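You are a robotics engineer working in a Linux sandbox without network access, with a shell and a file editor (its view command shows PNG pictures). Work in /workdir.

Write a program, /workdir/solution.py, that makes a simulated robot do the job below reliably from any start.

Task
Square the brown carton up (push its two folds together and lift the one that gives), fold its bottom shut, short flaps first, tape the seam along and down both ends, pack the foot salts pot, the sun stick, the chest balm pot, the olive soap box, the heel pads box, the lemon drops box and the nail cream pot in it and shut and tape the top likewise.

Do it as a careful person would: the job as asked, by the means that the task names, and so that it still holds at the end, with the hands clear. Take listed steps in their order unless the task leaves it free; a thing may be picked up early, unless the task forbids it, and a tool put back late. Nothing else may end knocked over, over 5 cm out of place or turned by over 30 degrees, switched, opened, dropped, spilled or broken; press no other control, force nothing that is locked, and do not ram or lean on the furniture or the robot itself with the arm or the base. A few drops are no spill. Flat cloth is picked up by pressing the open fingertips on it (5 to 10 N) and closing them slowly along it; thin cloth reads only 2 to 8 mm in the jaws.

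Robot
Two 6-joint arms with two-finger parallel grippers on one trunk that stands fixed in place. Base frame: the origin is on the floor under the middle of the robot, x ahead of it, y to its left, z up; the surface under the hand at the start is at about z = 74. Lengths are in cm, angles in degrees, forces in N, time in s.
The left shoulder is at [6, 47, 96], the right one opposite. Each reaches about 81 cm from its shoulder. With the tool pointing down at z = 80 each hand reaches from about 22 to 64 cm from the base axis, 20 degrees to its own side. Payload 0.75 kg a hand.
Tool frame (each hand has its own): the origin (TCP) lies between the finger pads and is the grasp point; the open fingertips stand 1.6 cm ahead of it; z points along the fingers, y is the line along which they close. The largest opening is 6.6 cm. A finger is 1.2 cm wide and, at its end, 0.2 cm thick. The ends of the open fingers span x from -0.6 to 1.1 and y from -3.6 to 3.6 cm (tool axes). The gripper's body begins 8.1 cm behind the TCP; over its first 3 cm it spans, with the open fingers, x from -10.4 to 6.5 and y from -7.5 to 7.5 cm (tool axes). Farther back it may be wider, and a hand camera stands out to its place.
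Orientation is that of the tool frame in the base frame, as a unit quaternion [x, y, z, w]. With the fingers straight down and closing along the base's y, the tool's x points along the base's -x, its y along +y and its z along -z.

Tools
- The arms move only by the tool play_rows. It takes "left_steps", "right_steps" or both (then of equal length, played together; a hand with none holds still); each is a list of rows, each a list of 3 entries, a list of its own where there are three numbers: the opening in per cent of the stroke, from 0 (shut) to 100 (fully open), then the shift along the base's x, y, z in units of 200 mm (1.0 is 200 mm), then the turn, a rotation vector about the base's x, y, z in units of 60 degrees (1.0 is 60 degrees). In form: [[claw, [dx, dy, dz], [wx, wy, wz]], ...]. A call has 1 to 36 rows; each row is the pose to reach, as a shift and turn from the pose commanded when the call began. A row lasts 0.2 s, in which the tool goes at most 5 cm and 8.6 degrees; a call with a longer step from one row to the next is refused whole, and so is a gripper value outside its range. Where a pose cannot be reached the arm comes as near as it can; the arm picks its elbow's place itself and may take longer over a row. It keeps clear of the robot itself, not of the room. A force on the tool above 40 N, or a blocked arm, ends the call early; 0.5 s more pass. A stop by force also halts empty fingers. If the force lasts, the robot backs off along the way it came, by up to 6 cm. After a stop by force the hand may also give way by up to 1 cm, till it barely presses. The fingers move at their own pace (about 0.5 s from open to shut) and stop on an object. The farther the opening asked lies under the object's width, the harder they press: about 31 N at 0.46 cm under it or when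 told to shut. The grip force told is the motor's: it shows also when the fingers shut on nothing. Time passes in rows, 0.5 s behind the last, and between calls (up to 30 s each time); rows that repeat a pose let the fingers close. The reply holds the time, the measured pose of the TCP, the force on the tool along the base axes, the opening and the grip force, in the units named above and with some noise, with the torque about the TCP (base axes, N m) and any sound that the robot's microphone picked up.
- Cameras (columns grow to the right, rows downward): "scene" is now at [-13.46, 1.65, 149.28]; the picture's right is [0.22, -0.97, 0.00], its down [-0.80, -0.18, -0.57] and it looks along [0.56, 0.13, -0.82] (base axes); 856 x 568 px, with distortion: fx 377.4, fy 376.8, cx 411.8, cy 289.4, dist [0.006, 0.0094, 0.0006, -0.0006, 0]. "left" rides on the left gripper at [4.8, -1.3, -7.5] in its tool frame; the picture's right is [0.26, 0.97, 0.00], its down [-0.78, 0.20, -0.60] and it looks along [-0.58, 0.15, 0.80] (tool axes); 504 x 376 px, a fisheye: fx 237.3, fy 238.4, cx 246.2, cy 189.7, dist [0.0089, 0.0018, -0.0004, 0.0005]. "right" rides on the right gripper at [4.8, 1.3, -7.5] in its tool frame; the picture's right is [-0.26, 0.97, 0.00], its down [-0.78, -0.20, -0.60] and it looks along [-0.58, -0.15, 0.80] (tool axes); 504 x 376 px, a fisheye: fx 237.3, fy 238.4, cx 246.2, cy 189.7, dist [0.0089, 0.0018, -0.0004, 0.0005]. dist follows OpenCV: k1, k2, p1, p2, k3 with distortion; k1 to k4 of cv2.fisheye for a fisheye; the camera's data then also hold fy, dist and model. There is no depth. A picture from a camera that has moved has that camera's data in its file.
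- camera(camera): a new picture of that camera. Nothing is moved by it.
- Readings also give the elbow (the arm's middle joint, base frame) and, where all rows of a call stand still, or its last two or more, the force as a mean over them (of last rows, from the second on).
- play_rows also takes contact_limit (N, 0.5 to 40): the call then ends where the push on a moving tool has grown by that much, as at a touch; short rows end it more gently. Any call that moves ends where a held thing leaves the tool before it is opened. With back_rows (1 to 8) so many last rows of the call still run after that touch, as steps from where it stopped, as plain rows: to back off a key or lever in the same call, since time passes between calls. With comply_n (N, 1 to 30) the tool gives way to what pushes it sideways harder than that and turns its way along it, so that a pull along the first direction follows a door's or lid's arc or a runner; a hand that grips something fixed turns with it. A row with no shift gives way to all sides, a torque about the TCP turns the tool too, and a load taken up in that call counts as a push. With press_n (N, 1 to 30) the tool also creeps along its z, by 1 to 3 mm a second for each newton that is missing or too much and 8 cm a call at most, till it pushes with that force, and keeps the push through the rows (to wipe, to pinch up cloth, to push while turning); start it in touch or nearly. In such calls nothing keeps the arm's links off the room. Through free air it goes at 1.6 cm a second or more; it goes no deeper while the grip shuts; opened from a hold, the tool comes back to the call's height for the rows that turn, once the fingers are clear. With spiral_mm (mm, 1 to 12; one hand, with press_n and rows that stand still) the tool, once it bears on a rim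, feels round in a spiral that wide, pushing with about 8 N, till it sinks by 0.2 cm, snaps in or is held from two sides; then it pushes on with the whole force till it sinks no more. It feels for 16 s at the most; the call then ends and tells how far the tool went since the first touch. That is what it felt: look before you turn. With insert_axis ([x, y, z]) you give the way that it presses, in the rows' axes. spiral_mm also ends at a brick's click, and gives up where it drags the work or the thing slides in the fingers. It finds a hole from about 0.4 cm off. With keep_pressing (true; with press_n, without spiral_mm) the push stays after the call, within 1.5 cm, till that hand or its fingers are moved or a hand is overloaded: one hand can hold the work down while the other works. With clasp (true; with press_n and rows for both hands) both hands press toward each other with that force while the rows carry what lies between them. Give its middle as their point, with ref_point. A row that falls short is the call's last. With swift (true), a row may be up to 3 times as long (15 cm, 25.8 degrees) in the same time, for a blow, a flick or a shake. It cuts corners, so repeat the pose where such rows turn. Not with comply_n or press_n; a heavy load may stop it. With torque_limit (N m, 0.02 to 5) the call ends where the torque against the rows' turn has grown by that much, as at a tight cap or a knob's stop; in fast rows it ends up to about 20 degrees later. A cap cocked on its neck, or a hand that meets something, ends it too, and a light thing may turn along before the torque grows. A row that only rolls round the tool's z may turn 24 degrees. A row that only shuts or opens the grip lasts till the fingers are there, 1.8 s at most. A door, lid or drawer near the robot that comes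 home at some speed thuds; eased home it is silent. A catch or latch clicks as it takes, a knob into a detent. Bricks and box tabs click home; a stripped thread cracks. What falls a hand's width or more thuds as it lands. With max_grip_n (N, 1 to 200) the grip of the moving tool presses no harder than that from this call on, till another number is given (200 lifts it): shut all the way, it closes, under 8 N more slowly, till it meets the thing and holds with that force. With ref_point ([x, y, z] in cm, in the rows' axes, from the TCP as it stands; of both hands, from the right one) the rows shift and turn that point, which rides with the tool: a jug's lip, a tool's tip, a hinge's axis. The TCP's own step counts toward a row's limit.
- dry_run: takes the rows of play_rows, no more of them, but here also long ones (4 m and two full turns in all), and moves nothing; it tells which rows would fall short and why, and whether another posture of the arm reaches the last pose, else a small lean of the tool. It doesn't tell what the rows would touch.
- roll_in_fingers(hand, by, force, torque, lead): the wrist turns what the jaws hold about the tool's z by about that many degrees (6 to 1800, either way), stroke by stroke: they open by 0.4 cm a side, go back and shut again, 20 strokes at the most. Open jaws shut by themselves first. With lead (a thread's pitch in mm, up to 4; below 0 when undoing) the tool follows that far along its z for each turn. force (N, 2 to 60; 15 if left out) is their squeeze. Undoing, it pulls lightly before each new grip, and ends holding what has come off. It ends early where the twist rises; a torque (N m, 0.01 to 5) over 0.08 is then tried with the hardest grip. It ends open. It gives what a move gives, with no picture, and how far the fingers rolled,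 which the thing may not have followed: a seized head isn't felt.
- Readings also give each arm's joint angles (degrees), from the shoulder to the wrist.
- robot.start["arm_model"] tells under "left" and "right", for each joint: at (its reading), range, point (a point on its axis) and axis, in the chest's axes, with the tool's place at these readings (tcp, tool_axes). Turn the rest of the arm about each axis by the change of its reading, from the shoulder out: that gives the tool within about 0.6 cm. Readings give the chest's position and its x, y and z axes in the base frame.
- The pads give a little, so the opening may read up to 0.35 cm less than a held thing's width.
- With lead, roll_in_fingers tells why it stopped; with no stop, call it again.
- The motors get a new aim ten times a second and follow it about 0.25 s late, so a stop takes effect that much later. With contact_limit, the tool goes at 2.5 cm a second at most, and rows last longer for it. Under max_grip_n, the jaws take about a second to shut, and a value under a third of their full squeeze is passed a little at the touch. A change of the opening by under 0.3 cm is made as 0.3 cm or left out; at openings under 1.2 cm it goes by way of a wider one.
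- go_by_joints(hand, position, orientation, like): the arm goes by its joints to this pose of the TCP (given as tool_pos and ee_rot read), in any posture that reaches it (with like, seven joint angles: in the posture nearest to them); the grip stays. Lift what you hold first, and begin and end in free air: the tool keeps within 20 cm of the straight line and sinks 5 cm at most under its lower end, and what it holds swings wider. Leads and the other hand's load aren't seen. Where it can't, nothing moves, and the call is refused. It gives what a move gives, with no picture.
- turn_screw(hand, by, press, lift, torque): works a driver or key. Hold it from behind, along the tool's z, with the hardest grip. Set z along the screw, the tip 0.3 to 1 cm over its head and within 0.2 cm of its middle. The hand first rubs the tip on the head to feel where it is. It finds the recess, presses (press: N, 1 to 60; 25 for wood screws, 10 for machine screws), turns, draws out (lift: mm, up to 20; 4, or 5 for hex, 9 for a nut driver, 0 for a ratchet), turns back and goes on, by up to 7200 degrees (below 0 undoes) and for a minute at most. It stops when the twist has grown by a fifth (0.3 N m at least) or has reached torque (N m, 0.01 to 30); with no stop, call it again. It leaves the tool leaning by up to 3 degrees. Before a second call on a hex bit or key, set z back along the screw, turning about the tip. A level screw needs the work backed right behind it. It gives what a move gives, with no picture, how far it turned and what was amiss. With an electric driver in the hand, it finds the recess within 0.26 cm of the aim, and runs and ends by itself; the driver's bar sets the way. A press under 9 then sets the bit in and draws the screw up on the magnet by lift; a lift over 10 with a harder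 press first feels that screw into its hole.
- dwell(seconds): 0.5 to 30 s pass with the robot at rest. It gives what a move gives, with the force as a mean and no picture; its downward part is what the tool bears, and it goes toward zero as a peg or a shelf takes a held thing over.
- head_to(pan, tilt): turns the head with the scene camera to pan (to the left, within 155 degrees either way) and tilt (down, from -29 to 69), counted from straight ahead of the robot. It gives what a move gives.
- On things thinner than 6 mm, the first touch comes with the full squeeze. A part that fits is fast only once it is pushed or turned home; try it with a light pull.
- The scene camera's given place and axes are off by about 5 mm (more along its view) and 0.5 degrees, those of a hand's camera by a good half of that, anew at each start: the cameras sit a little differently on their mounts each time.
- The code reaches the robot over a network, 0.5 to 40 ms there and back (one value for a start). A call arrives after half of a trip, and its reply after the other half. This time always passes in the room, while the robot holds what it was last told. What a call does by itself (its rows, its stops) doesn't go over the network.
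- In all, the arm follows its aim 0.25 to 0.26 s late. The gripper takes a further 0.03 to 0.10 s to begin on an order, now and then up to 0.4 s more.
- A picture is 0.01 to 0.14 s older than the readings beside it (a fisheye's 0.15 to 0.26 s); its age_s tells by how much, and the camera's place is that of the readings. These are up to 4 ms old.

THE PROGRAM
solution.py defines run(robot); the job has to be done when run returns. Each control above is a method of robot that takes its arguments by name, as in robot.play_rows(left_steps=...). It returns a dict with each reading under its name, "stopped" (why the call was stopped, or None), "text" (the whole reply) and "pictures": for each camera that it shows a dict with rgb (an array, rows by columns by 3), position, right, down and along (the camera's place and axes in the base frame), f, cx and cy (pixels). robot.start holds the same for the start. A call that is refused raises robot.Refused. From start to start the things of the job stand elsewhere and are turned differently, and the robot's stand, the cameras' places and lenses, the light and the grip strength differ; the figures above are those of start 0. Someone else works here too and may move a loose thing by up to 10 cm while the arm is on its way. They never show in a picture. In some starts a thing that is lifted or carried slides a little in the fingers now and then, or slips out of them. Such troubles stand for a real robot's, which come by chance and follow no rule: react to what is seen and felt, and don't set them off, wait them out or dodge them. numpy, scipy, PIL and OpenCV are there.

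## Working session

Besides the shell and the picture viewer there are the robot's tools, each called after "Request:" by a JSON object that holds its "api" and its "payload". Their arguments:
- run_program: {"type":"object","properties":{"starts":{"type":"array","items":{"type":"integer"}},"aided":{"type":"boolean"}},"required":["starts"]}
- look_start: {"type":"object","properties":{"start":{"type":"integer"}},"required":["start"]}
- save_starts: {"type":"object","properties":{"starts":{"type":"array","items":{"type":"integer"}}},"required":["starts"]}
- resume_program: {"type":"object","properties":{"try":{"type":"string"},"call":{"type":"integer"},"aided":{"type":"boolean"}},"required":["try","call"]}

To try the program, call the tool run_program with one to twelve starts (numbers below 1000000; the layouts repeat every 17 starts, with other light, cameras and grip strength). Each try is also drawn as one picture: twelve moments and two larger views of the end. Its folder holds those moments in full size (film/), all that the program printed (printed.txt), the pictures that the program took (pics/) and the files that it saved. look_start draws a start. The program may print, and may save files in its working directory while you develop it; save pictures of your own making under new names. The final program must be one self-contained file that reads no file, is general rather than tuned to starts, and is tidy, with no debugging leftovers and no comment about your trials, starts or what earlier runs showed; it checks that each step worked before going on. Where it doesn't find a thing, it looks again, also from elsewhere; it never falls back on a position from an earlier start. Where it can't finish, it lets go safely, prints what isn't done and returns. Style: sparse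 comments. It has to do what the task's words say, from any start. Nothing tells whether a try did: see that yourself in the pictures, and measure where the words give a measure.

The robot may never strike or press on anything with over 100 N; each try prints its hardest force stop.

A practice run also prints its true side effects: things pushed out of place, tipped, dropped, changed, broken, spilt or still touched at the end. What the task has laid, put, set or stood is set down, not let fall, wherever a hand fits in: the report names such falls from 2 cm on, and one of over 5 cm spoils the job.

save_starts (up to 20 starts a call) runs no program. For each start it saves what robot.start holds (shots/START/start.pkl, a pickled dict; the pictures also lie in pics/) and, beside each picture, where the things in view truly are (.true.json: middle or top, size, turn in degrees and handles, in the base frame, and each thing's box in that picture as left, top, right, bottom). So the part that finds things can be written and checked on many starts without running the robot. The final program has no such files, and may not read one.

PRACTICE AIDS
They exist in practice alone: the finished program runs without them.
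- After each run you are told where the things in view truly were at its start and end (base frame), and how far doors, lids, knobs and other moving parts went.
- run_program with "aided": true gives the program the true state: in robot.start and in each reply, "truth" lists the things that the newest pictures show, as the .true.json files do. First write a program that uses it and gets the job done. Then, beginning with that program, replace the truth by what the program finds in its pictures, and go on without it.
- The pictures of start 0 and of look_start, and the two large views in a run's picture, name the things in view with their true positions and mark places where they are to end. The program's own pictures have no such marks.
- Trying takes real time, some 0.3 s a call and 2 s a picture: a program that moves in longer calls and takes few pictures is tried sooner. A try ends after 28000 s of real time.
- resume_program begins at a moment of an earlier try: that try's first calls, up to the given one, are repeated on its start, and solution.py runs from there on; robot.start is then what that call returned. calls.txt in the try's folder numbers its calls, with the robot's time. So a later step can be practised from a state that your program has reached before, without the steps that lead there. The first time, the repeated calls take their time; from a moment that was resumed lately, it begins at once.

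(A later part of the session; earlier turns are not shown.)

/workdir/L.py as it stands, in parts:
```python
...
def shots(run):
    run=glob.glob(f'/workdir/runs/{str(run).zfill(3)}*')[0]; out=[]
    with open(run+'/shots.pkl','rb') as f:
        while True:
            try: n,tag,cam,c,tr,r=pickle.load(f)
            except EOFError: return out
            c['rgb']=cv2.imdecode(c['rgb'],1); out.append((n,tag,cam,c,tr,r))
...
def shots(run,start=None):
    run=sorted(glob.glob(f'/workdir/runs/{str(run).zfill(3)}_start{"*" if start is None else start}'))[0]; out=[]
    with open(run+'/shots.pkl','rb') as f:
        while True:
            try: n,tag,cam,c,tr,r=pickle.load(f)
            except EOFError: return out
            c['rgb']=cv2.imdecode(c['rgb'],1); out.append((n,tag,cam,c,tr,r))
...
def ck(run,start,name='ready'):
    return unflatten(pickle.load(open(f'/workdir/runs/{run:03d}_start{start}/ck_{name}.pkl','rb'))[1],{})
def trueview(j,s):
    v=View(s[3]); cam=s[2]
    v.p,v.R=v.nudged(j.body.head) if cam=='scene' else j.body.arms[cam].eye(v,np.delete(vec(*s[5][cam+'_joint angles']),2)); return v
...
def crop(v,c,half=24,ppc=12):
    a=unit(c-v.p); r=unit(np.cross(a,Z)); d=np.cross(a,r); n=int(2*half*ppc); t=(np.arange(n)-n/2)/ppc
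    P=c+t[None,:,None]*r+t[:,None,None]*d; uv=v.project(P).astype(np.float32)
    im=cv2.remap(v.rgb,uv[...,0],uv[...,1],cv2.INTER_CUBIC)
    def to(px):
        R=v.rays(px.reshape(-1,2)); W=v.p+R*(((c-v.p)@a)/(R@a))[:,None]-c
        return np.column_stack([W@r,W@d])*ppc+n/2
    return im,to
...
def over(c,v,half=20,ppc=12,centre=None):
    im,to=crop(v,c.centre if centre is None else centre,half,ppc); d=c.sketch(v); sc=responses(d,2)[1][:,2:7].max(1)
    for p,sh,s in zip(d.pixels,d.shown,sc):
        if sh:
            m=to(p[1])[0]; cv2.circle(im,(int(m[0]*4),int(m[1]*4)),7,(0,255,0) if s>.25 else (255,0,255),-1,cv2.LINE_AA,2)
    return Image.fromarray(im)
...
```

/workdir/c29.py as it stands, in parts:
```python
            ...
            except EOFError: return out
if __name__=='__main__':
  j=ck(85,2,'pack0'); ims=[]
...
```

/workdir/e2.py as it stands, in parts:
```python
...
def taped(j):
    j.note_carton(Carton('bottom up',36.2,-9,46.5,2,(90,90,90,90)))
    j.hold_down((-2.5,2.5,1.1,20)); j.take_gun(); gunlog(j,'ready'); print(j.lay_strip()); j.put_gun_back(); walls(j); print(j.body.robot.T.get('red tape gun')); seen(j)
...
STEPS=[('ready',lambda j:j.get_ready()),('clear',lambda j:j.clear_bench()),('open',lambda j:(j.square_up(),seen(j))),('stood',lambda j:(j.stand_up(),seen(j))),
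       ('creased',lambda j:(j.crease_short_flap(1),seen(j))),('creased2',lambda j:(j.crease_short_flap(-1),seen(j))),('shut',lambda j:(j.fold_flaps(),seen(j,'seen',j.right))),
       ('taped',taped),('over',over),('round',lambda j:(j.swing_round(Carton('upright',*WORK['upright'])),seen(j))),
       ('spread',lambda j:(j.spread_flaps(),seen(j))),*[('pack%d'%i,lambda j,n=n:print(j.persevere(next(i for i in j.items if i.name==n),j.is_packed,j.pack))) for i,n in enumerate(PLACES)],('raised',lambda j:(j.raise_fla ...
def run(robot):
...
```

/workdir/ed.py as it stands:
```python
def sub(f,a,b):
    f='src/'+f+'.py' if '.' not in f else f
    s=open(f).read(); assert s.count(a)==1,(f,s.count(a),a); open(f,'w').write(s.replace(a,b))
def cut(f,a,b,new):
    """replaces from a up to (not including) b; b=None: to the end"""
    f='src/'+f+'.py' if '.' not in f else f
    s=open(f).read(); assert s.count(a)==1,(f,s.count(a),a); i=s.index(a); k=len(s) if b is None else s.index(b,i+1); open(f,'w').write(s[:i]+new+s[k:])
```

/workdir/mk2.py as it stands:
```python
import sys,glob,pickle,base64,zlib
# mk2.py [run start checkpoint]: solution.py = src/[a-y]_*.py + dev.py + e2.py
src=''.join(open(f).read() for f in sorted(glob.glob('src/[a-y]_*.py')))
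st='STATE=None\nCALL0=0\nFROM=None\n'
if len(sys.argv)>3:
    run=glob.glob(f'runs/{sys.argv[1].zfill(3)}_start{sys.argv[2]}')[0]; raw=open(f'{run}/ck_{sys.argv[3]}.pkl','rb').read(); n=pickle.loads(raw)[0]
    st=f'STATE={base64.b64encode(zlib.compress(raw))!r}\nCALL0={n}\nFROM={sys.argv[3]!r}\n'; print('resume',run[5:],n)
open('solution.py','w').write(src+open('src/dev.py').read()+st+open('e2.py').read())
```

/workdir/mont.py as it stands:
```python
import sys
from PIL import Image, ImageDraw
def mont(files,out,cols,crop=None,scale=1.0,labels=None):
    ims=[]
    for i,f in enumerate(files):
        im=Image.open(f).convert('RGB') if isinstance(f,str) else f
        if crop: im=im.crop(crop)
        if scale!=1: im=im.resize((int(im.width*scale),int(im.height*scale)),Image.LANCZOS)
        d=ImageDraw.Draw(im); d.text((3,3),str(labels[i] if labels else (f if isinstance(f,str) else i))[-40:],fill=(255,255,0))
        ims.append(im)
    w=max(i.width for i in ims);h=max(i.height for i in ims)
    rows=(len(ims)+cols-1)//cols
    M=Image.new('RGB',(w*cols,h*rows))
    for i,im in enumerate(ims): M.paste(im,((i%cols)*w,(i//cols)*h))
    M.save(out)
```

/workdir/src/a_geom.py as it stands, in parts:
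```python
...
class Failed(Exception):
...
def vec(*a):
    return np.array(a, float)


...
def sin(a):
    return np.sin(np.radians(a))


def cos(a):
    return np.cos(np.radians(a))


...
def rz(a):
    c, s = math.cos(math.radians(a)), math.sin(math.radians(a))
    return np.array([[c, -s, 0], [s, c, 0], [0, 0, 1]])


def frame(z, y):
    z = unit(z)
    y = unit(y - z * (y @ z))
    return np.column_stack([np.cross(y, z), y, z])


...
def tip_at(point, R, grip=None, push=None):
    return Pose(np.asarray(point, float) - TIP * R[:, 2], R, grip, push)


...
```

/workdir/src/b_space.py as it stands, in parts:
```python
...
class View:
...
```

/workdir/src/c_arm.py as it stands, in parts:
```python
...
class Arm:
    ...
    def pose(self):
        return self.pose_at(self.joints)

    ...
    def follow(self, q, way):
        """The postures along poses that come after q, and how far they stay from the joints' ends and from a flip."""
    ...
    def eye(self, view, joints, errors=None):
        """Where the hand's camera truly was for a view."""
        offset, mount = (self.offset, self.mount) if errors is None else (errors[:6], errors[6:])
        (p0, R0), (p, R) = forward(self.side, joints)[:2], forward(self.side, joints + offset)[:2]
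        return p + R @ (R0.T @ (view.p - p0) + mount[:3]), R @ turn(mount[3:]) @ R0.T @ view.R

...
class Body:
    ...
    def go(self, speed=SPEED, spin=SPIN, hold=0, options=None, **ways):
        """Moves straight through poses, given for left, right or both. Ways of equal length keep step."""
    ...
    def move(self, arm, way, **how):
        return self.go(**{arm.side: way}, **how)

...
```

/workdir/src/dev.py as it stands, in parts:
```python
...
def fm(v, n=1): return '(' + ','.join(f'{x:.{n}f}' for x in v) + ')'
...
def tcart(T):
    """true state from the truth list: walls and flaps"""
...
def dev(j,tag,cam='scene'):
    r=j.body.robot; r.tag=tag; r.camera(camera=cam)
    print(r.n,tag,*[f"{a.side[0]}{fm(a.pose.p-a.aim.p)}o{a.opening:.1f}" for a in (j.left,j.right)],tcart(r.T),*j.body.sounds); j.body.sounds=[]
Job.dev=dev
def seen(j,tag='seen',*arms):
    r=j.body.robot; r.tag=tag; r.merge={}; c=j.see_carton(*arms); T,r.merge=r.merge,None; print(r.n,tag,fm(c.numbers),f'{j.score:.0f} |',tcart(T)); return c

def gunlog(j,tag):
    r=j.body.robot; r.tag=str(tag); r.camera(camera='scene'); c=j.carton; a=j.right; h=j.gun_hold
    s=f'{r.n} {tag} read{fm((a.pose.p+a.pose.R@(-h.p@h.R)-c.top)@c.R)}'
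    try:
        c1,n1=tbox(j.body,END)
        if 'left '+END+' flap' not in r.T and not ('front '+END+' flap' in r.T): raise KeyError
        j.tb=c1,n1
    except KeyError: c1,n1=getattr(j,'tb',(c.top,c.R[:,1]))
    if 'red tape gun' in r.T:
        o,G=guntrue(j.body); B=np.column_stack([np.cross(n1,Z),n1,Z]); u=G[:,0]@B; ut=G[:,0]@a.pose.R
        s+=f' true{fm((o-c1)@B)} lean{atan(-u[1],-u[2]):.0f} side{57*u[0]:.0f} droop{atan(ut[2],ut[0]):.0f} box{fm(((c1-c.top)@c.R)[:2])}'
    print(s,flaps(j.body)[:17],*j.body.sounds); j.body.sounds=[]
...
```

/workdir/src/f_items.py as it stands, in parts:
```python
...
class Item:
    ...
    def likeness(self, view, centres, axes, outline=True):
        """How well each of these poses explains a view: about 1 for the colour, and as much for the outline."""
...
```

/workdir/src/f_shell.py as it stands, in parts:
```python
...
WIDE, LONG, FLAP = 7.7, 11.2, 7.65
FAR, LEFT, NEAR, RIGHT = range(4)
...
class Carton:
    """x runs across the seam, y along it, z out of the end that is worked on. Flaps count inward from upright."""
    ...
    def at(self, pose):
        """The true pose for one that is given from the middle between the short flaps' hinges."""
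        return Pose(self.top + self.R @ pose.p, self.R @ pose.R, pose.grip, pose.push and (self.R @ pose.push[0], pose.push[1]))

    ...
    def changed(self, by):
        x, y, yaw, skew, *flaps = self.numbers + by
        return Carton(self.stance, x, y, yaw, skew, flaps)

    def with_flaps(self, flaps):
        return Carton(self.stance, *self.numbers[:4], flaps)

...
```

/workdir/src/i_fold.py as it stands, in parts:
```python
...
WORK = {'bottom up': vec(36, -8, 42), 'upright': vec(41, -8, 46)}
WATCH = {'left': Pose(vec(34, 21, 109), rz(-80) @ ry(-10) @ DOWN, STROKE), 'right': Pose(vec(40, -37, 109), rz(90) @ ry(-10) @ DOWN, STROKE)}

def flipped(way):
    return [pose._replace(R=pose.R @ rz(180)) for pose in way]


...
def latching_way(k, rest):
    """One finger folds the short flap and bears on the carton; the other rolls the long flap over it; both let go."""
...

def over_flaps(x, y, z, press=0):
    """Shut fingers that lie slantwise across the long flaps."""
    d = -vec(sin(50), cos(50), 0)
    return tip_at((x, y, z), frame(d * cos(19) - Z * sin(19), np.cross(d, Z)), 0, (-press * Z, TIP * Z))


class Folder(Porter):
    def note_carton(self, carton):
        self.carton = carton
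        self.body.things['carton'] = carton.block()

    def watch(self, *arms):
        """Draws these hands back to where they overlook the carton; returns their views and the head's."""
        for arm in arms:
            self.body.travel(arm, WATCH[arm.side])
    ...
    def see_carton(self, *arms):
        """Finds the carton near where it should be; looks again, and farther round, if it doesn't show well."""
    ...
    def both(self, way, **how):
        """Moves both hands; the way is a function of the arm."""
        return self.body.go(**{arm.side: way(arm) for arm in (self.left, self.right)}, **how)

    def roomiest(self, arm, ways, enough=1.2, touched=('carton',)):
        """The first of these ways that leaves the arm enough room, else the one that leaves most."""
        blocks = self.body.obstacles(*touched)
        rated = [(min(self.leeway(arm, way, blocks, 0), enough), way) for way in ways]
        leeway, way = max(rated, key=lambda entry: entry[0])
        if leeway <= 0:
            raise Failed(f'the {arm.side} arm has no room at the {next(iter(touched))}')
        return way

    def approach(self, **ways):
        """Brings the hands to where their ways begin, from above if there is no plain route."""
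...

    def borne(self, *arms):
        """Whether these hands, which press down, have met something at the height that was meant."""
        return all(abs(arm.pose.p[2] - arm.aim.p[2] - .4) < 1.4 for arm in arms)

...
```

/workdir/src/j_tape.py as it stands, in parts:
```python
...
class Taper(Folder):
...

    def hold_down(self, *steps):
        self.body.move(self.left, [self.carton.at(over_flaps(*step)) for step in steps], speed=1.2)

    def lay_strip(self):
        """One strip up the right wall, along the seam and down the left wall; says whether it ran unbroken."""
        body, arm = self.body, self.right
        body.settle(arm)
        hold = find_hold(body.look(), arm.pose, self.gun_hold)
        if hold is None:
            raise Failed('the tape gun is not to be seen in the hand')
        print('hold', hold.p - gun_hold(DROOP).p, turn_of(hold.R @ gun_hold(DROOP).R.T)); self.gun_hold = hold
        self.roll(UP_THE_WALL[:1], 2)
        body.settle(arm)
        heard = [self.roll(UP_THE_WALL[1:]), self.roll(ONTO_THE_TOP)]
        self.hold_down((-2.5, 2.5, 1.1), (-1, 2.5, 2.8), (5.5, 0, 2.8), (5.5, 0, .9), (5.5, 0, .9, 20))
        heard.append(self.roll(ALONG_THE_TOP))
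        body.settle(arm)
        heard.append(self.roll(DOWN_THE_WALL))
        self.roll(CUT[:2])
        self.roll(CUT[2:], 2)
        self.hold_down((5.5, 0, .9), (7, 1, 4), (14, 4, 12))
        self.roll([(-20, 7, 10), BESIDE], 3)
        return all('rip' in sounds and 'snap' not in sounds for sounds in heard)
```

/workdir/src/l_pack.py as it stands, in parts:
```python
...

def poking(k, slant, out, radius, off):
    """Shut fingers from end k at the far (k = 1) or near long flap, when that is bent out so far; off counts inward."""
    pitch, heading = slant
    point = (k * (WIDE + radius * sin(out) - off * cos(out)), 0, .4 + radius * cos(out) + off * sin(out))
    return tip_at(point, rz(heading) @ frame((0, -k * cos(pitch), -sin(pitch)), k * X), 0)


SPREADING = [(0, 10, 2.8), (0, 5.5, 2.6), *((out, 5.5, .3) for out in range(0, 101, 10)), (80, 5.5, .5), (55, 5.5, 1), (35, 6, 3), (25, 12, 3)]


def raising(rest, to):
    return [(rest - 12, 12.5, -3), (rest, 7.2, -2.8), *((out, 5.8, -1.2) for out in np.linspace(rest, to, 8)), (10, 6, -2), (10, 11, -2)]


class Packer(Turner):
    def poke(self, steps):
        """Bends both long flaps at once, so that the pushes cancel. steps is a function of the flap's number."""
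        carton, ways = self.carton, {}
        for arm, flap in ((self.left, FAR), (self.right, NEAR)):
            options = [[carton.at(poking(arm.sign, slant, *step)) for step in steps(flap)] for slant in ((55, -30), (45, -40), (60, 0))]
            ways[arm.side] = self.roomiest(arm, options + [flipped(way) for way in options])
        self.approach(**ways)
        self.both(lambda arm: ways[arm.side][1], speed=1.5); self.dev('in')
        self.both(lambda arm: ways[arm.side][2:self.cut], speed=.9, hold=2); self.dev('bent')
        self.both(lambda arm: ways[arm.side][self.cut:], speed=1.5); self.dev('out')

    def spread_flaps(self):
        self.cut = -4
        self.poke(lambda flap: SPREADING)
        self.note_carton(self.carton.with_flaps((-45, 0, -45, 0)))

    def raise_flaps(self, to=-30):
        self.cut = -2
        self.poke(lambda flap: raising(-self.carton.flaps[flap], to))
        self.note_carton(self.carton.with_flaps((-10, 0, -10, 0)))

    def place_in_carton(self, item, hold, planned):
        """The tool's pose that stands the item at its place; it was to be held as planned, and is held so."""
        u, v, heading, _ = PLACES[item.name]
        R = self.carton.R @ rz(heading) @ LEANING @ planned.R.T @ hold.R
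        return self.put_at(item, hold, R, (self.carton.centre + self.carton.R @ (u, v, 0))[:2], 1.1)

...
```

Request:
{"api": "resume_program", "payload": {"try": "090_start2", "call": 599, "aided": true}}

```text
start 2: the program ran to its end; ended at 1086 s after 130 calls; force stops 0; side effects: none; picture: runs/091_start2/film.png
truly, at the start (base frame, cm): foot salts pot middle [58.5, 2.2, 77.9], turned 83.0 degrees; brown carton inside top [33.0, 1.0, 82.7], turned -90.0 degrees; sun stick middle [53.9, -34.2, 78.8], turned -14.0 degrees; chest balm pot middle [51.5, 26.4, 77.0], turned 97.0 degrees; olive soap box middle [30.3, 26.1, 78.6], turned 143.0 degrees; heel pads box middle [57.8, -24.8, 77.2], turned -108.0 degrees; lemon drops box middle [27.2, -32.7, 77.9], turned -98.0 degrees; nail cream pot middle [37.4, 28.8, 77.4], turned -21.0 degrees; brown carton back wall middle [37.5, -14.0, 76.0], turned to 178.0 degrees (shut 90.0, open 0.0); brown carton back bottom flap middle [28.6, -14.0, 76.0], turned to 0.0 degrees (shut 90.0, open 0.0); packing board middle [37.5, -6.5, 74.4], turned -90.0 degrees; brown carton back top flap middle [46.4, -14.0, 76.0], turned to 0.0 degrees (shut 90.0, open 0.0); brown carton front bottom flap middle [28.6, 1.0, 75.1], turned to 0.0 degrees (shut 90.0, open 0.0); brown carton left wall middle [37.5, 4.5, 75.7], turned to 2.0 degrees (shut 90.0, open 0.0); brown carton left bottom flap middle [29.0, 4.5, 75.7], turned to 0.0 degrees (shut 90.0, open 0.0); brown carton front top flap middle [46.4, 1.0, 75.1], turned to 0.0 degrees (shut 90.0, open 0.0)
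truly, at the end (base frame, cm): brown carton middle [46.9, -1.4, 80.1], turned -44.0 degrees; foot salts pot middle [49.4, -9.6, 79.4], turned 164.0 degrees; brown carton inside top [41.6, -7.0, 75.7], turned -44.0 degrees; sun stick middle [43.4, -8.4, 79.3], turned -57.0 degrees; chest balm pot middle [38.7, -9.5, 77.4], turned 171.0 degrees; olive soap box middle [39.5, -1.0, 79.4], turned -59.0 degrees; heel pads box middle [33.5, -5.2, 79.1], turned -1.0 degrees; lemon drops box middle [44.1, -14.2, 78.6], turned 0.0 degrees; nail cream pot middle [45.6, -4.2, 77.8], turned -53.0 degrees; brown carton left top flap middle [33.7, 0.6, 88.6], turned to 0.0 degrees (shut 90.0, open 0.0); brown carton back top flap middle [36.4, -13.1, 89.0], turned to -5.7 degrees (shut 90.0, open 0.0); brown carton right top flap middle [49.9, -14.9, 88.6], turned to -0.0 degrees (shut 90.0, open 0.0); brown carton front top flap middle [47.0, -1.4, 89.0], turned to -1.3 degrees (shut 90.0, open 0.0); red tape gun middle [39.7, -45.6, 77.8], turned 0.0 degrees; brown carton left wall middle [33.7, 0.6, 80.1], turned to 87.9 degrees (shut 90.0, open 0.0); brown carton right wall middle [49.9, -14.9, 80.1], turned to 87.9 degrees (shut 90.0, open 0.0)
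truly, parts that move: brown carton back wall turns from 90 (shut) to 0 (open) degrees: 178 at the start, 92.1 to 178 on the way, 92.1 at the end; brown carton back bottom flap turns from 90 (shut) to 0 (open) degrees: 0 at the start, 0 to 90.2 on the way, 90.1 at the end; brown carton back top flap turns from 90 (shut) to 0 (open) degrees: 0 at the start, -51.1 to 13.9 on the way, -5.7 at the end; brown carton front bottom flap turns from 90 (shut) to 0 (open) degrees: 0 at the start, 0 to 90.2 on the way, 90.1 at the end; brown carton left wall turns from 90 (shut) to 0 (open) degrees: 2 at the start, 2 to 87.9 on the way, 87.9 at the end; brown carton left bottom flap turns from 90 (shut) to 0 (open) degrees: 0 at the start, 0 to 89.9 on the way, 89.8 at the end; brown carton front top flap turns from 90 (shut) to 0 (open) degrees: 0 at the start, -45.8 to 16.1 on the way, -1.3 at the end; brown carton left top flap turns from 90 (shut) to 0 (open) degrees: 0 at the start, 0 to 0 on the way, 0 at the end
606 foot True 1.16 seen (-0.2,0.4,-0.1) tilt0 true (-0.2,-0.2,-0.1) tilt0
613 hold foot 0.04 o4.2 (0.0,0.0,0.0) tilt1 true (0.2,0.1,0.4) tilt1
626 foot True 1.25 seen (0.1,-0.3,0.0) tilt0 true (-0.0,-0.4,-0.1) tilt0
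633 hold foot 1.00 o4.2 (0.3,-0.1,-0.5) tilt2 true (0.5,0.1,-0.6) tilt1
634 carton (40.9,-7.8,47.6,0.0,-49.0,1.1,-48.8,-1.8) 53 [41.0, -7.6, 75.7] -43.0
643 foot False 0.37 seen (0.4,-0.7,-0.2) tilt0 true (-0.0,-0.1,-0.0) tilt0
True
650 oliv True 1.04 seen (-0.1,0.1,-0.2) tilt0 true (0.0,-0.5,-0.0) tilt0
657 hold oliv 0.87 o3.0 (0.3,-0.0,0.5) tilt0 true (0.2,-0.2,-0.1) tilt1
669 oliv True 0.61 seen (0.4,-0.1,0.0) tilt0 true (0.0,0.0,-0.1) tilt0
676 hold oliv 0.89 o3.0 (0.3,0.1,-0.7) tilt1 true (-0.0,-0.1,-0.5) tilt2
677 carton (40.7,-7.7,47.3,0.0,-49.1,1.3,-48.9,-1.7) 44 [41.0, -7.6, 75.7] -43.0
686 oliv False 0.10 seen (0.7,0.2,-0.0) tilt0 true (0.2,-0.1,-0.0) tilt0
True
692 sun  True 0.81 seen (0.3,-0.1,-0.2) tilt0 true (-0.3,0.1,0.0) tilt0
699 hold sun  0.75 o3.4 (-0.9,-0.1,-0.0) tilt1 true (-0.1,-0.1,0.2) tilt1
700 carton (40.9,-7.6,47.5,0.0,-48.0,1.6,-48.9,-1.1) 49 [41.0, -7.6, 75.7] -43.0
709 sun  False 0.22 seen (-0.4,0.2,-0.1) tilt0 true (-0.0,0.9,-0.3) tilt7
True
718 in l(0.0,-0.0,0.2)o0.0 r(-0.2,-0.0,-0.1)o0.0 a=88 bb=90 bt=-51 fb=90 ft=-46 lt=0 rt=-0 C[46.3, -2.0, 80.1] y-43.0 t90
720 bent l(1.1,0.9,-0.1)o0.0 r(-0.2,-0.1,-0.1)o0.0 a=88 bb=90 bt=14 fb=90 ft=16 lt=0 rt=-0 C[46.9, -1.4, 80.1] y-44.0 t90
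722 out l(0.0,0.1,-1.0)o0.0 r(-0.1,0.0,-0.2)o0.0 a=88 bt=-6 fb=90 ft=-1 lt=0 rt=-0 C[46.9, -1.4, 80.1] y-44.0 t90
729 seen (41.4,-7.0,47.3,0.0,-2.4,0.9,-4.5,-4.0) 107 | a=88 bb=90 bt=-6 ft=-1 lt=0 rt=-0 C[46.9, -1.4, 80.1] y-44.0 t90
```

```bash
cd /workdir && python - <<'E'
from L import *
S=[s for s in shots(91,2) if s[2]!='scene' and s[0] in (613,643,686,709,699) or s[0]>=727]
print([(s[0],s[2]) for s in S])
mont([Image.fromarray(s[3]['rgb']) if s[2]!='scene' else Image.fromarray(crop(View(s[3]),vec(41,-8,84),20,10)[0]) for s in S],'v/a.png',4,labels=[str(s[0]) for s in S])
E
```

```text
[(613, 'left'), (643, 'right'), (686, 'right'), (699, 'right'), (709, 'right'), (727, 'scene'), (728, 'left'), (729, 'right')]
```

View /workdir/v/a.png

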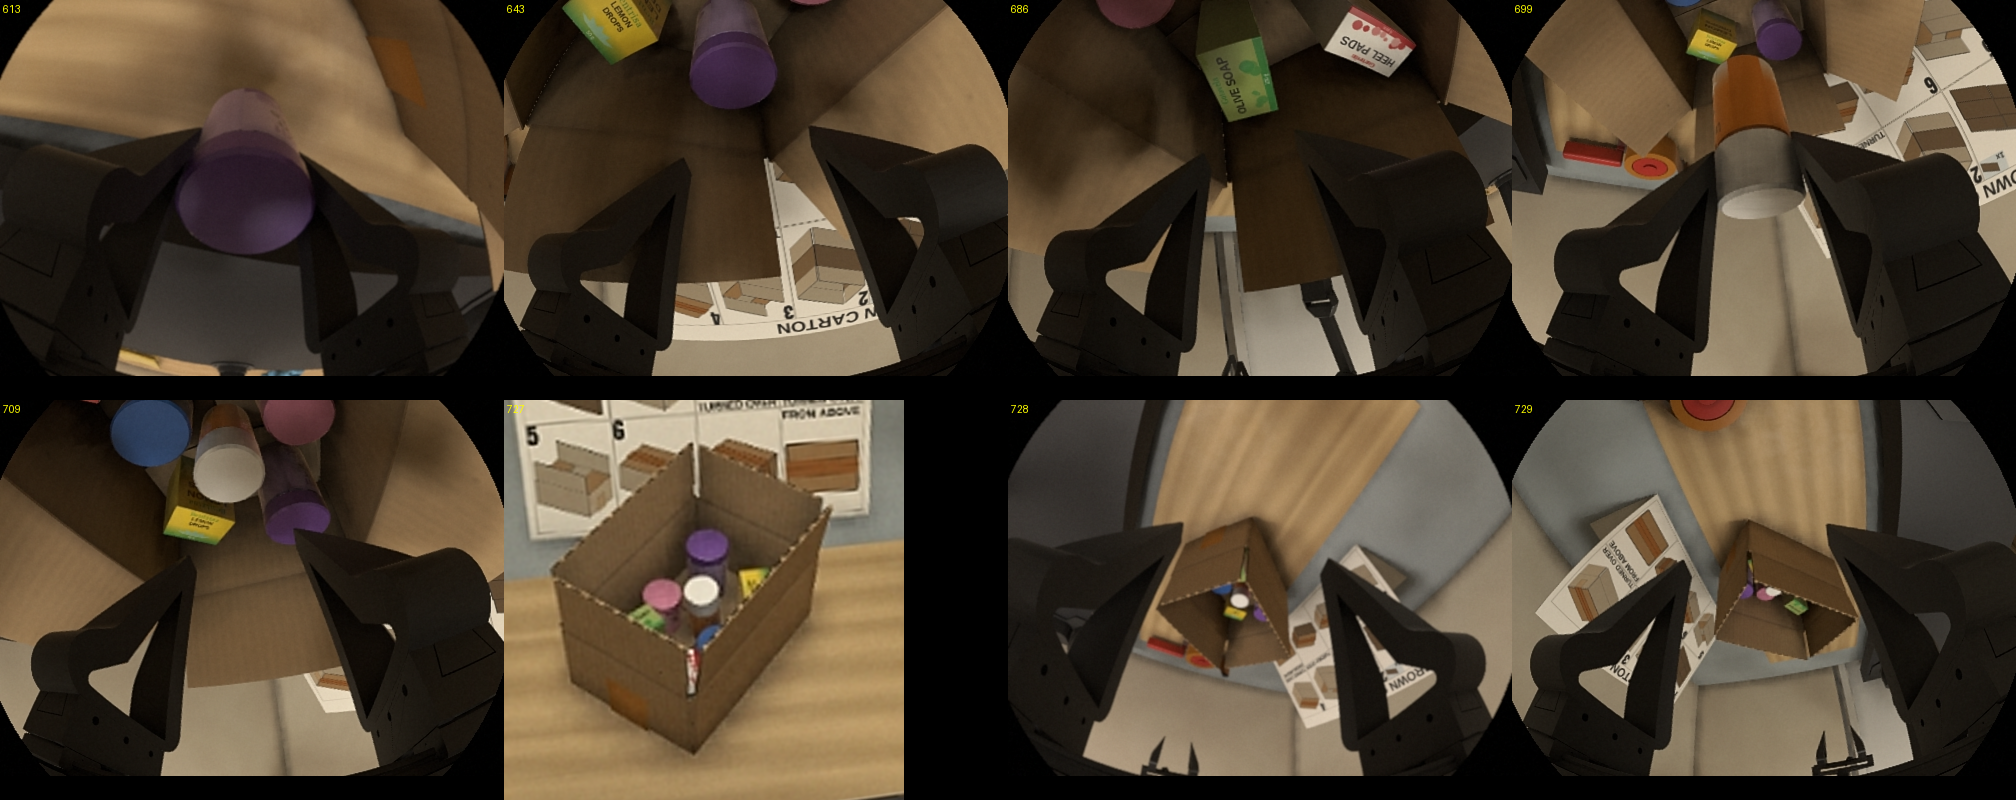

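```bash
cd /workdir && grep -n "seen" runs/074_start2/printed.txt; cat runs/074_start2/printed.txt | cut -c1-200; python - <<'E'
from ed import *
# long-flap bending moves to the folder
cut('l_pack','def poking(','class Packer','')
cut('l_pack','    def poke(self','    def place_in_carton','')
sub('i_fold','''def over_flaps(''','''def poking(k, slant, out, radius, off):
    """Shut fingers from end k at the far (k = 1) or near long flap, when that is bent out so far; off counts inward."""
    pitch, heading = slant
    point = (k * (WIDE + radius * sin(out) - off * cos(out)), 0, .4 + radius * cos(out) + off * sin(out))
    return tip_at(point, rz(heading) @ frame((0, -k * cos(pitch), -sin(pitch)), k * X), 0)


def bending(rest, goal):
    """Steps for poking that leave a flap, which rests so far out, at a goal; it springs back by some 20 degrees and more."""
    if goal > rest:
        to = max(goal + 16, 2 * goal + 8)
        leave = [(.8 * to - 4, 5.5, .5), (goal + 8, 5.5, 1), (goal - 10, 6, 3), (goal - 20, 12, 3)]
        return [(rest, 10, 2.8), (rest, 5.5, 2.6), *((out, 5.5, .3) for out in np.linspace(rest, to, 11)), *leave]
    leave = [(goal - 15, 5.8, -1.2), (goal + 6, 6, -2), (goal + 6, 9, -2), (goal + 6, 11, -2)]
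    return [(rest - 12, 12.5, -3), (rest, 7.2, -2.8), *((out, 5.8, -1.2) for out in np.linspace(rest, goal - 34, 11)), *leave]


def over_flaps(''')
cut('i_fold','    def borne(self',None,'''    def set_long_flaps(self, goal, least, most):
        """Bends the long flaps out to a goal unless they are between these angles; both at once, so that the pushes cancel."""
        for _ in range(4):
            carton, ways, flaps = self.carton, {}, self.carton.flaps.copy()
            for arm, flap in ((self.left, FAR), (self.right, NEAR)):
                if not least <= -flaps[flap] <= most:
                    options = [[carton.at(poking(arm.sign, slant, *step)) for step in bending(-flaps[flap], goal)]
                               for slant in ((55, -30), (45, -40), (60, 0))]
                    ways[arm.side] = self.roomiest(arm, options + [flipped(way) for way in options])
                    flaps[flap] = -goal
            if not ways:
                return
            self.approach(**ways)
            self.follow(ways, slice(1, 2), speed=1.5); self.dev('in')
            self.follow(ways, slice(2, -4), speed=.9, hold=2); self.dev('bent')
            self.follow(ways, slice(-4, None), speed=1.5)
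            self.note_carton(carton.with_flaps(flaps))
            self.see_carton()
        raise Failed('the long flaps do not stay where they are bent')

    def borne(self, *arms):
        """Whether these hands, which press down, have met something at the height that was meant."""
        return all(abs(arm.pose.p[2] - arm.aim.p[2] - .4) < 1.4 for arm in arms)

    def hold_down(self, *steps, speed=1.2):
        return self.body.move(self.left, [self.carton.at(over_flaps(*step)) for step in steps], speed=speed)

    def fold_flaps(self):
        """Folds the short flaps and the near long one; the right hand keeps them so till the left has brought the far one."""
        body, carton, ways = self.body, self.carton, {}
        for arm, flap in ((self.left, LEFT), (self.right, RIGHT)):
            way = [carton.at(pose) for pose in latching_way(arm.sign, carton.flaps[flap])]
            ways[arm.side] = self.roomiest(arm, (way, flipped(way)))
        self.approach(**ways)
        if not (self.follow(ways, slice(1, 11), speed=1, hold=1) and (self.dev('arc') or self.borne(self.left, self.right))):
            self.follow(ways, slice(1, None, -1), speed=1.5)
            return False
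        self.follow(ways, slice(11, 17), speed=1, spin=6, hold=1); self.dev('roll')
        body.move(self.left, ways['left'][17:], speed=1.2); self.dev('left out')
        self.note_carton(carton.with_flaps((carton.flaps[FAR], 88, 66, 95)))
        latched = self.see_carton(self.left).flaps[NEAR] > 45
        if latched:
            sweep = sweeping(self.carton.flaps[FAR])
            self.approach(left=[self.carton.at(over_flaps(*step)) for step in sweep])
            latched = self.hold_down(*sweep[1:]); self.dev('across')
        body.move(self.right, ways['right'][17:], speed=1.2); self.dev('right out')
        if latched:
            latched = self.hold_down(HOLDING, (*HOLDING, 20), speed=1) and self.borne(self.left); self.dev('down')
        self.note_carton(self.carton.with_flaps((87, 90, 90, 90)))
        return latched
''')
sub('i_fold','''class Folder(Porter):''','''def sweeping(rest):
    """Steps for over_flaps that push the far long flap in, ride over its edge and come to lie across both."""
    arc = [(WIDE - 5.5 * sin(bend) + off * cos(bend), -1, .9 + 5.5 * cos(bend) + off * sin(bend))
           for bend, off in ((rest, 3), *((bend, .2) for bend in np.linspace(rest, max(rest, 50), 5)))]
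    return [(arc[0][0] + 3, 4, 12), *arc, (.5, -1, 6), (-2, 1, 5.6), (-3, 2.5, 3.4)]


class Folder(Porter):''')
sub('i_fold',"WATCH = {","HOLDING = (-2.5, 2.5, 1.1)\nWATCH = {")
sub('i_fold','''    def roomiest(''','''    def follow(self, ways, part, **how):
        return self.body.go(**{side: way[part] for side, way in ways.items()}, **how)

    def roomiest(''')
cut('j_tape','    def hold_down(','    def lay_strip','')
sub('j_tape',"self.hold_down((-2.5, 2.5, 1.1), (-1","self.hold_down(HOLDING, (-1")
cut('dev',"def seen(j","def gunlog",'''_see=Folder.see_carton
def see_logged(j,*arms):
    r=j.body.robot; r.tag='seen'; r.merge={}; c=_see(j,*arms); T,r.merge=r.merge,None; print(r.n,'seen',fm(c.numbers),f'{j.score:.0f} |',tcart(T)); return c
Folder.see_carton=see_logged
def seen(j,*arms): return j.see_carton(*arms)
''')
sub('e2.py',"seen(j,'seen',j.right)","seen(j,j.right)")
sub('e2.py',"lambda j:(j.spread_flaps(),seen(j))","lambda j:j.set_long_flaps(46,35,70)")
sub('e2.py',"('raised',lambda j:(j.raise_flaps(),seen(j)))]","('raised',lambda j:j.set_long_flaps(4,-3,14)),\n       ('shut2',lambda j:(print(j.fold_flaps()),seen(j,j.right)))]")
E
python mk2.py 91 2 raised
```

```text
4:321 seen (36.5,-8.9,46.1,2.5,-2.9,80.7,65.3,95.0) 67 | a=87 bb=-1 fb=68 lb=89 rb=100 C[31.2, -14.4, 87.9] y-44.0 t90
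9:337 seen (36.1,-9.0,46.9,2.9,93.8,94.6,93.2,40.8) 73 | a=88 bb=90 fb=90 lb=90 rb=90 C[31.0, -14.6, 87.5] y-44.0 t90
311 arc l(0.9,-0.1,0.5)o6.6 r(-0.5,1.1,0.1)o6.6 a=87 fb=-1 ft=-3 lb=112 rb=110 C[32.1, -13.0, 87.5] y-42.0 t90
313 roll l(0.9,0.2,0.0)o4.0 r(-1.6,2.1,-0.4)o4.1 a=88 bb=-1 fb=66 lb=99 rb=98 C[30.8, -14.0, 87.5] y-44.0 t90
315 left out l(0.0,-0.1,-0.2)o6.6 r(-1.0,1.4,-0.3)o4.1 a=87 bb=-1 fb=68 lb=89 rb=100 C[31.2, -14.3, 87.9] y-44.0 t90
321 seen (36.5,-8.9,46.1,2.5,-2.9,80.7,65.3,95.0) 67 | a=87 bb=-1 fb=68 lb=89 rb=100 C[31.2, -14.4, 87.9] y-44.0 t90
327 swept l(3.6,2.2,0.6)o0.0 r(-0.8,1.1,-0.3)o4.1 a=87 bb=27 fb=69 lb=89 rb=100 C[31.3, -14.7, 88.0] y-44.0 t90
329 across l(0.4,0.0,1.9)o0.0 r(-1.3,1.5,-0.4)o4.0 a=87 bb=55 fb=67 lb=89 rb=98 C[30.9, -14.5, 87.5] y-43.0 t90
331 right out l(0.3,0.0,1.9)o0.0 r(-0.2,-0.1,-0.1)o6.6 a=88 bb=56 fb=53 ft=6 lb=89 rb=89 C[31.2, -14.6, 87.5] y-43.0 t90
333 down l(0.6,0.4,-0.3)o0.0 r(-0.2,-0.1,-0.1)o6.6 a=88 bb=90 fb=90 lb=90 rb=90 C[31.0, -14.6, 87.5] y-44.0 t90
337 seen (36.1,-9.0,46.9,2.9,93.8,94.6,93.2,40.8) 73 | a=88 bb=90 fb=90 lb=90 rb=90 C[31.0, -14.6, 87.5] y-44.0 t90
resume 091_start2 729
```

Request:
{"api": "resume_program", "payload": {"try": "091_start2", "call": 729, "aided": true}}

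```text
start 2: the program ran to its end; ended at 1144 s after 34 calls; force stops 0; side effects: pk carton back top is still touched; pk carton front top is still touched; picture: runs/092_start2/film.png
truly, at the start (base frame, cm): foot salts pot middle [58.5, 2.2, 77.9], turned 83.0 degrees; brown carton inside top [33.0, 1.0, 82.7], turned -90.0 degrees; sun stick middle [53.9, -34.2, 78.8], turned -14.0 degrees; chest balm pot middle [51.5, 26.4, 77.0], turned 97.0 degrees; olive soap box middle [30.3, 26.1, 78.6], turned 143.0 degrees; heel pads box middle [57.8, -24.8, 77.2], turned -108.0 degrees; lemon drops box middle [27.2, -32.7, 77.9], turned -98.0 degrees; nail cream pot middle [37.4, 28.8, 77.4], turned -21.0 degrees; brown carton back wall middle [37.5, -14.0, 76.0], turned to 178.0 degrees (shut 90.0, open 0.0); brown carton back bottom flap middle [28.6, -14.0, 76.0], turned to 0.0 degrees (shut 90.0, open 0.0); packing board middle [37.5, -6.5, 74.4], turned -90.0 degrees; brown carton back top flap middle [46.4, -14.0, 76.0], turned to 0.0 degrees (shut 90.0, open 0.0); brown carton front bottom flap middle [28.6, 1.0, 75.1], turned to 0.0 degrees (shut 90.0, open 0.0); brown carton left wall middle [37.5, 4.5, 75.7], turned to 2.0 degrees (shut 90.0, open 0.0); brown carton left bottom flap middle [29.0, 4.5, 75.7], turned to 0.0 degrees (shut 90.0, open 0.0); brown carton front top flap middle [46.4, 1.0, 75.1], turned to 0.0 degrees (shut 90.0, open 0.0)
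truly, at the end (base frame, cm): brown carton middle [47.0, -1.7, 80.1], turned -44.0 degrees; sun stick middle [43.5, -8.5, 79.3], turned -57.0 degrees; lemon drops box middle [44.1, -14.4, 78.6], turned 0.0 degrees; brown carton left top flap middle [36.6, -2.2, 84.8], turned to 90.0 degrees (shut 90.0, open 0.0); brown carton front top flap middle [44.3, -4.4, 85.2], turned to 90.3 degrees (shut 90.0, open 0.0); brown carton back top flap middle [39.3, -10.3, 85.2], turned to 89.9 degrees (shut 90.0, open 0.0); brown carton left wall middle [33.8, 0.4, 80.1], turned to 88.1 degrees (shut 90.0, open 0.0); brown carton back wall middle [36.6, -13.1, 80.1], turned to 91.9 degrees (shut 90.0, open 0.0); brown carton right top flap middle [47.0, -12.6, 84.8], turned to 90.0 degrees (shut 90.0, open 0.0); packing board middle [37.5, -6.5, 74.4], turned -90.0 degrees; brown carton right bottom flap middle [47.0, -12.6, 75.4], turned to 89.7 degrees (shut 90.0, open 0.0); brown carton right wall middle [49.8, -15.2, 80.1], turned to 88.1 degrees (shut 90.0, open 0.0); carton leaflet middle [69.9, -11.0, 87.3], turned -92.0 degrees; red tape gun middle [39.7, -45.6, 77.8], turned 0.0 degrees
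truly, parts that move: brown carton back wall turns from 90 (shut) to 0 (open) degrees: 178 at the start, 91.9 to 178 on the way, 91.9 at the end; brown carton back bottom flap turns from 90 (shut) to 0 (open) degrees: 0 at the start, 0 to 90.1 on the way, 90 at the end; brown carton back top flap turns from 90 (shut) to 0 (open) degrees: 0 at the start, -51 to 89.9 on the way, 89.9 at the end; brown carton front bottom flap turns from 90 (shut) to 0 (open) degrees: 0 at the start, 0 to 90.1 on the way, 90 at the end; brown carton left wall turns from 90 (shut) to 0 (open) degrees: 2 at the start, 2 to 88.1 on the way, 88.1 at the end; brown carton left bottom flap turns from 90 (shut) to 0 (open) degrees: 0 at the start, 0 to 89.8 on the way, 89.8 at the end; brown carton front top flap turns from 90 (shut) to 0 (open) degrees: 0 at the start, -45.8 to 90.3 on the way, 90.3 at the end; brown carton left top flap turns from 90 (shut) to 0 (open) degrees: 0 at the start, 0 to 101.8 on the way, 90 at the end
739 arc l(0.6,-0.1,1.5)o6.6 r(-0.5,1.1,0.9)o6.6 a=88 bb=90 bt=-7 lt=102 rb=90 rt=104 C[47.0, -1.3, 80.1] y-44.0 t90
741 roll l(0.7,0.3,0.2)o4.1 r(-1.3,1.4,-0.2)o4.1 a=88 bb=90 bt=59 ft=-0 lt=99 rb=90 rt=99 C[46.9, -1.5, 80.1] y-44.0 t90
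743 left out l(0.0,0.1,-0.1)o6.5 r(-1.3,1.4,-0.2)o4.1 a=88 bb=90 bt=59 fb=90 ft=-0 lt=86 rb=90 rt=99 C[46.9, -1.5, 80.1] y-44.0 t90
749 seen (41.3,-7.0,46.5,0.0,-3.0,82.7,47.6,99.0) 72 | a=88 bb=90 bt=59 fb=90 ft=-0 lt=86 rb=90 rt=99 C[47.0, -1.6, 80.1] y-44.0 t90
755 across l(0.6,-0.0,1.6)o0.0 r(-1.2,1.2,-0.2)o4.1 a=88 bt=60 ft=59 lt=89 rb=90 rt=99 C[47.0, -1.7, 80.1] y-44.0 t90
757 right out l(0.7,0.0,1.7)o0.0 r(-0.0,-0.1,0.4)o6.6 a=88 bt=56 ft=58 lt=89 rb=90 rt=89 C[47.0, -1.7, 80.1] y-44.0 t90
759 down l(0.9,0.6,-0.2)o0.0 r(0.0,-0.1,0.5)o6.6 a=88 bt=90 ft=90 lt=90 rb=90 rt=90 C[47.0, -1.7, 80.1] y-44.0 t90
True
763 seen (41.4,-7.3,46.9,0.0,30.6,97.3,90.6,40.0) 66 | a=88 bt=90 ft=90 lt=90 rb=90 rt=90 C[47.0, -1.7, 80.1] y-44.0 t90
```

```bash
cd /workdir && cat > c30.py <<'E'
from L import *
def views_at(j,run,st,last,n):
    S=[s for s in shots(run,st) if s[0]<=last and s[1]=='seen'][-n:]; return [trueview(j,s) for s in S]
if __name__=='__main__':
  ims=[]
  for run,name,last,c in ((92,'shut2',749,Carton('upright',41.3,-7,46.5,0,(0,86,59,99))),(92,'shut2',763,Carton('upright',41.4,-7.3,46.9,0,(90,90,90,90))),
                        (74,'shut',321,Carton('bottom up',36.5,-8.9,46.1,2.5,(0,89,68,100))),(74,'shut',337,Carton('bottom up',36.1,-9,46.9,2.9,(90,90,90,90)))):
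    j=ck(run,2,name); V=views_at(j,run,2,last,2)
    for f in (FAR,NEAR,LEFT,RIGHT):
        A=range(-10,101,2); sc=np.array([[c.changed((a-c.flaps[f])*np.eye(8)[4+f]).likeness(v,f) for a in A] for v in V]); t=sc.sum(0)
        print(run,last,f,'true',c.flaps[f],'best',[(A[i],fm(sc[:,i])) for i in sorted([i for i in range(len(A)) if t[i]==t[max(0,i-2):i+3].max()],key=lambda i:-t[i])[:3]])
    ims+=[over(c,v,16,14,c.top) for v in V]
  mont(ims,'v/a.png',4)
E
OMP_NUM_THREADS=1 python c30.py
```

```text
92 749 0 true 0.0 best [(-2, '(0.9,-0.7)'), (-10, '(-2.5,-0.9)'), (30, '(1.1,-4.8)')]
92 749 2 true 59.0 best [(40, '(-1.3,1.6)'), (48, '(-0.1,0.1)'), (72, '(0.8,-1.2)')]
92 749 1 true 86.0 best [(84, '(0.1,-2.1)'), (100, '(-0.9,-1.8)'), (-10, '(-1.0,-3.6)')]
92 749 3 true 99.0 best [(100, '(0.9,0.8)'), (52, '(-0.5,1.5)'), (64, '(0.0,0.1)')]
92 763 0 true 90.0 best [(30, '(1.4,-0.1)'), (50, '(-0.8,1.5)'), (92, '(0.9,-0.5)')]
92 763 2 true 90.0 best [(90, '(0.7,0.8)'), (4, '(-0.3,0.5)'), (40, '(-0.2,-0.4)')]
92 763 1 true 90.0 best [(98, '(0.0,0.0)'), (100, '(0.0,0.0)'), (48, '(-2.4,1.3)')]
92 763 3 true 90.0 best [(40, '(2.3,-1.5)'), (96, '(0.0,0.0)'), (98, '(0.0,0.0)')]
74 321 0 true 0.0 best [(-2, '(1.5,0.8)'), (10, '(0.1,-1.4)'), (32, '(1.2,-3.1)')]
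74 321 2 true 68.0 best [(50, '(-1.0,2.2)'), (70, '(-0.1,-0.5)'), (84, '(-0.8,-0.4)')]
74 321 1 true 89.0 best [(80, '(0.5,-0.7)'), (68, '(-0.7,-0.6)'), (36, '(-1.4,-0.9)')]
74 321 3 true 100.0 best [(96, '(1.0,-0.6)'), (56, '(-0.5,0.1)'), (82, '(0.1,-0.8)')]
74 337 0 true 90.0 best [(56, '(-1.3,1.3)'), (92, '(0.8,-1.0)'), (48, '(-0.8,0.2)')]
74 337 2 true 90.0 best [(92, '(0.7,1.3)'), (-6, '(-0.3,0.2)'), (4, '(-0.2,-0.3)')]
74 337 1 true 90.0 best [(98, '(0.0,0.0)'), (100, '(0.0,0.0)'), (60, '(-1.8,0.9)')]
74 337 3 true 90.0 best [(42, '(2.2,-1.1)'), (94, '(0.0,0.0)'), (96, '(0.0,0.0)')]
```

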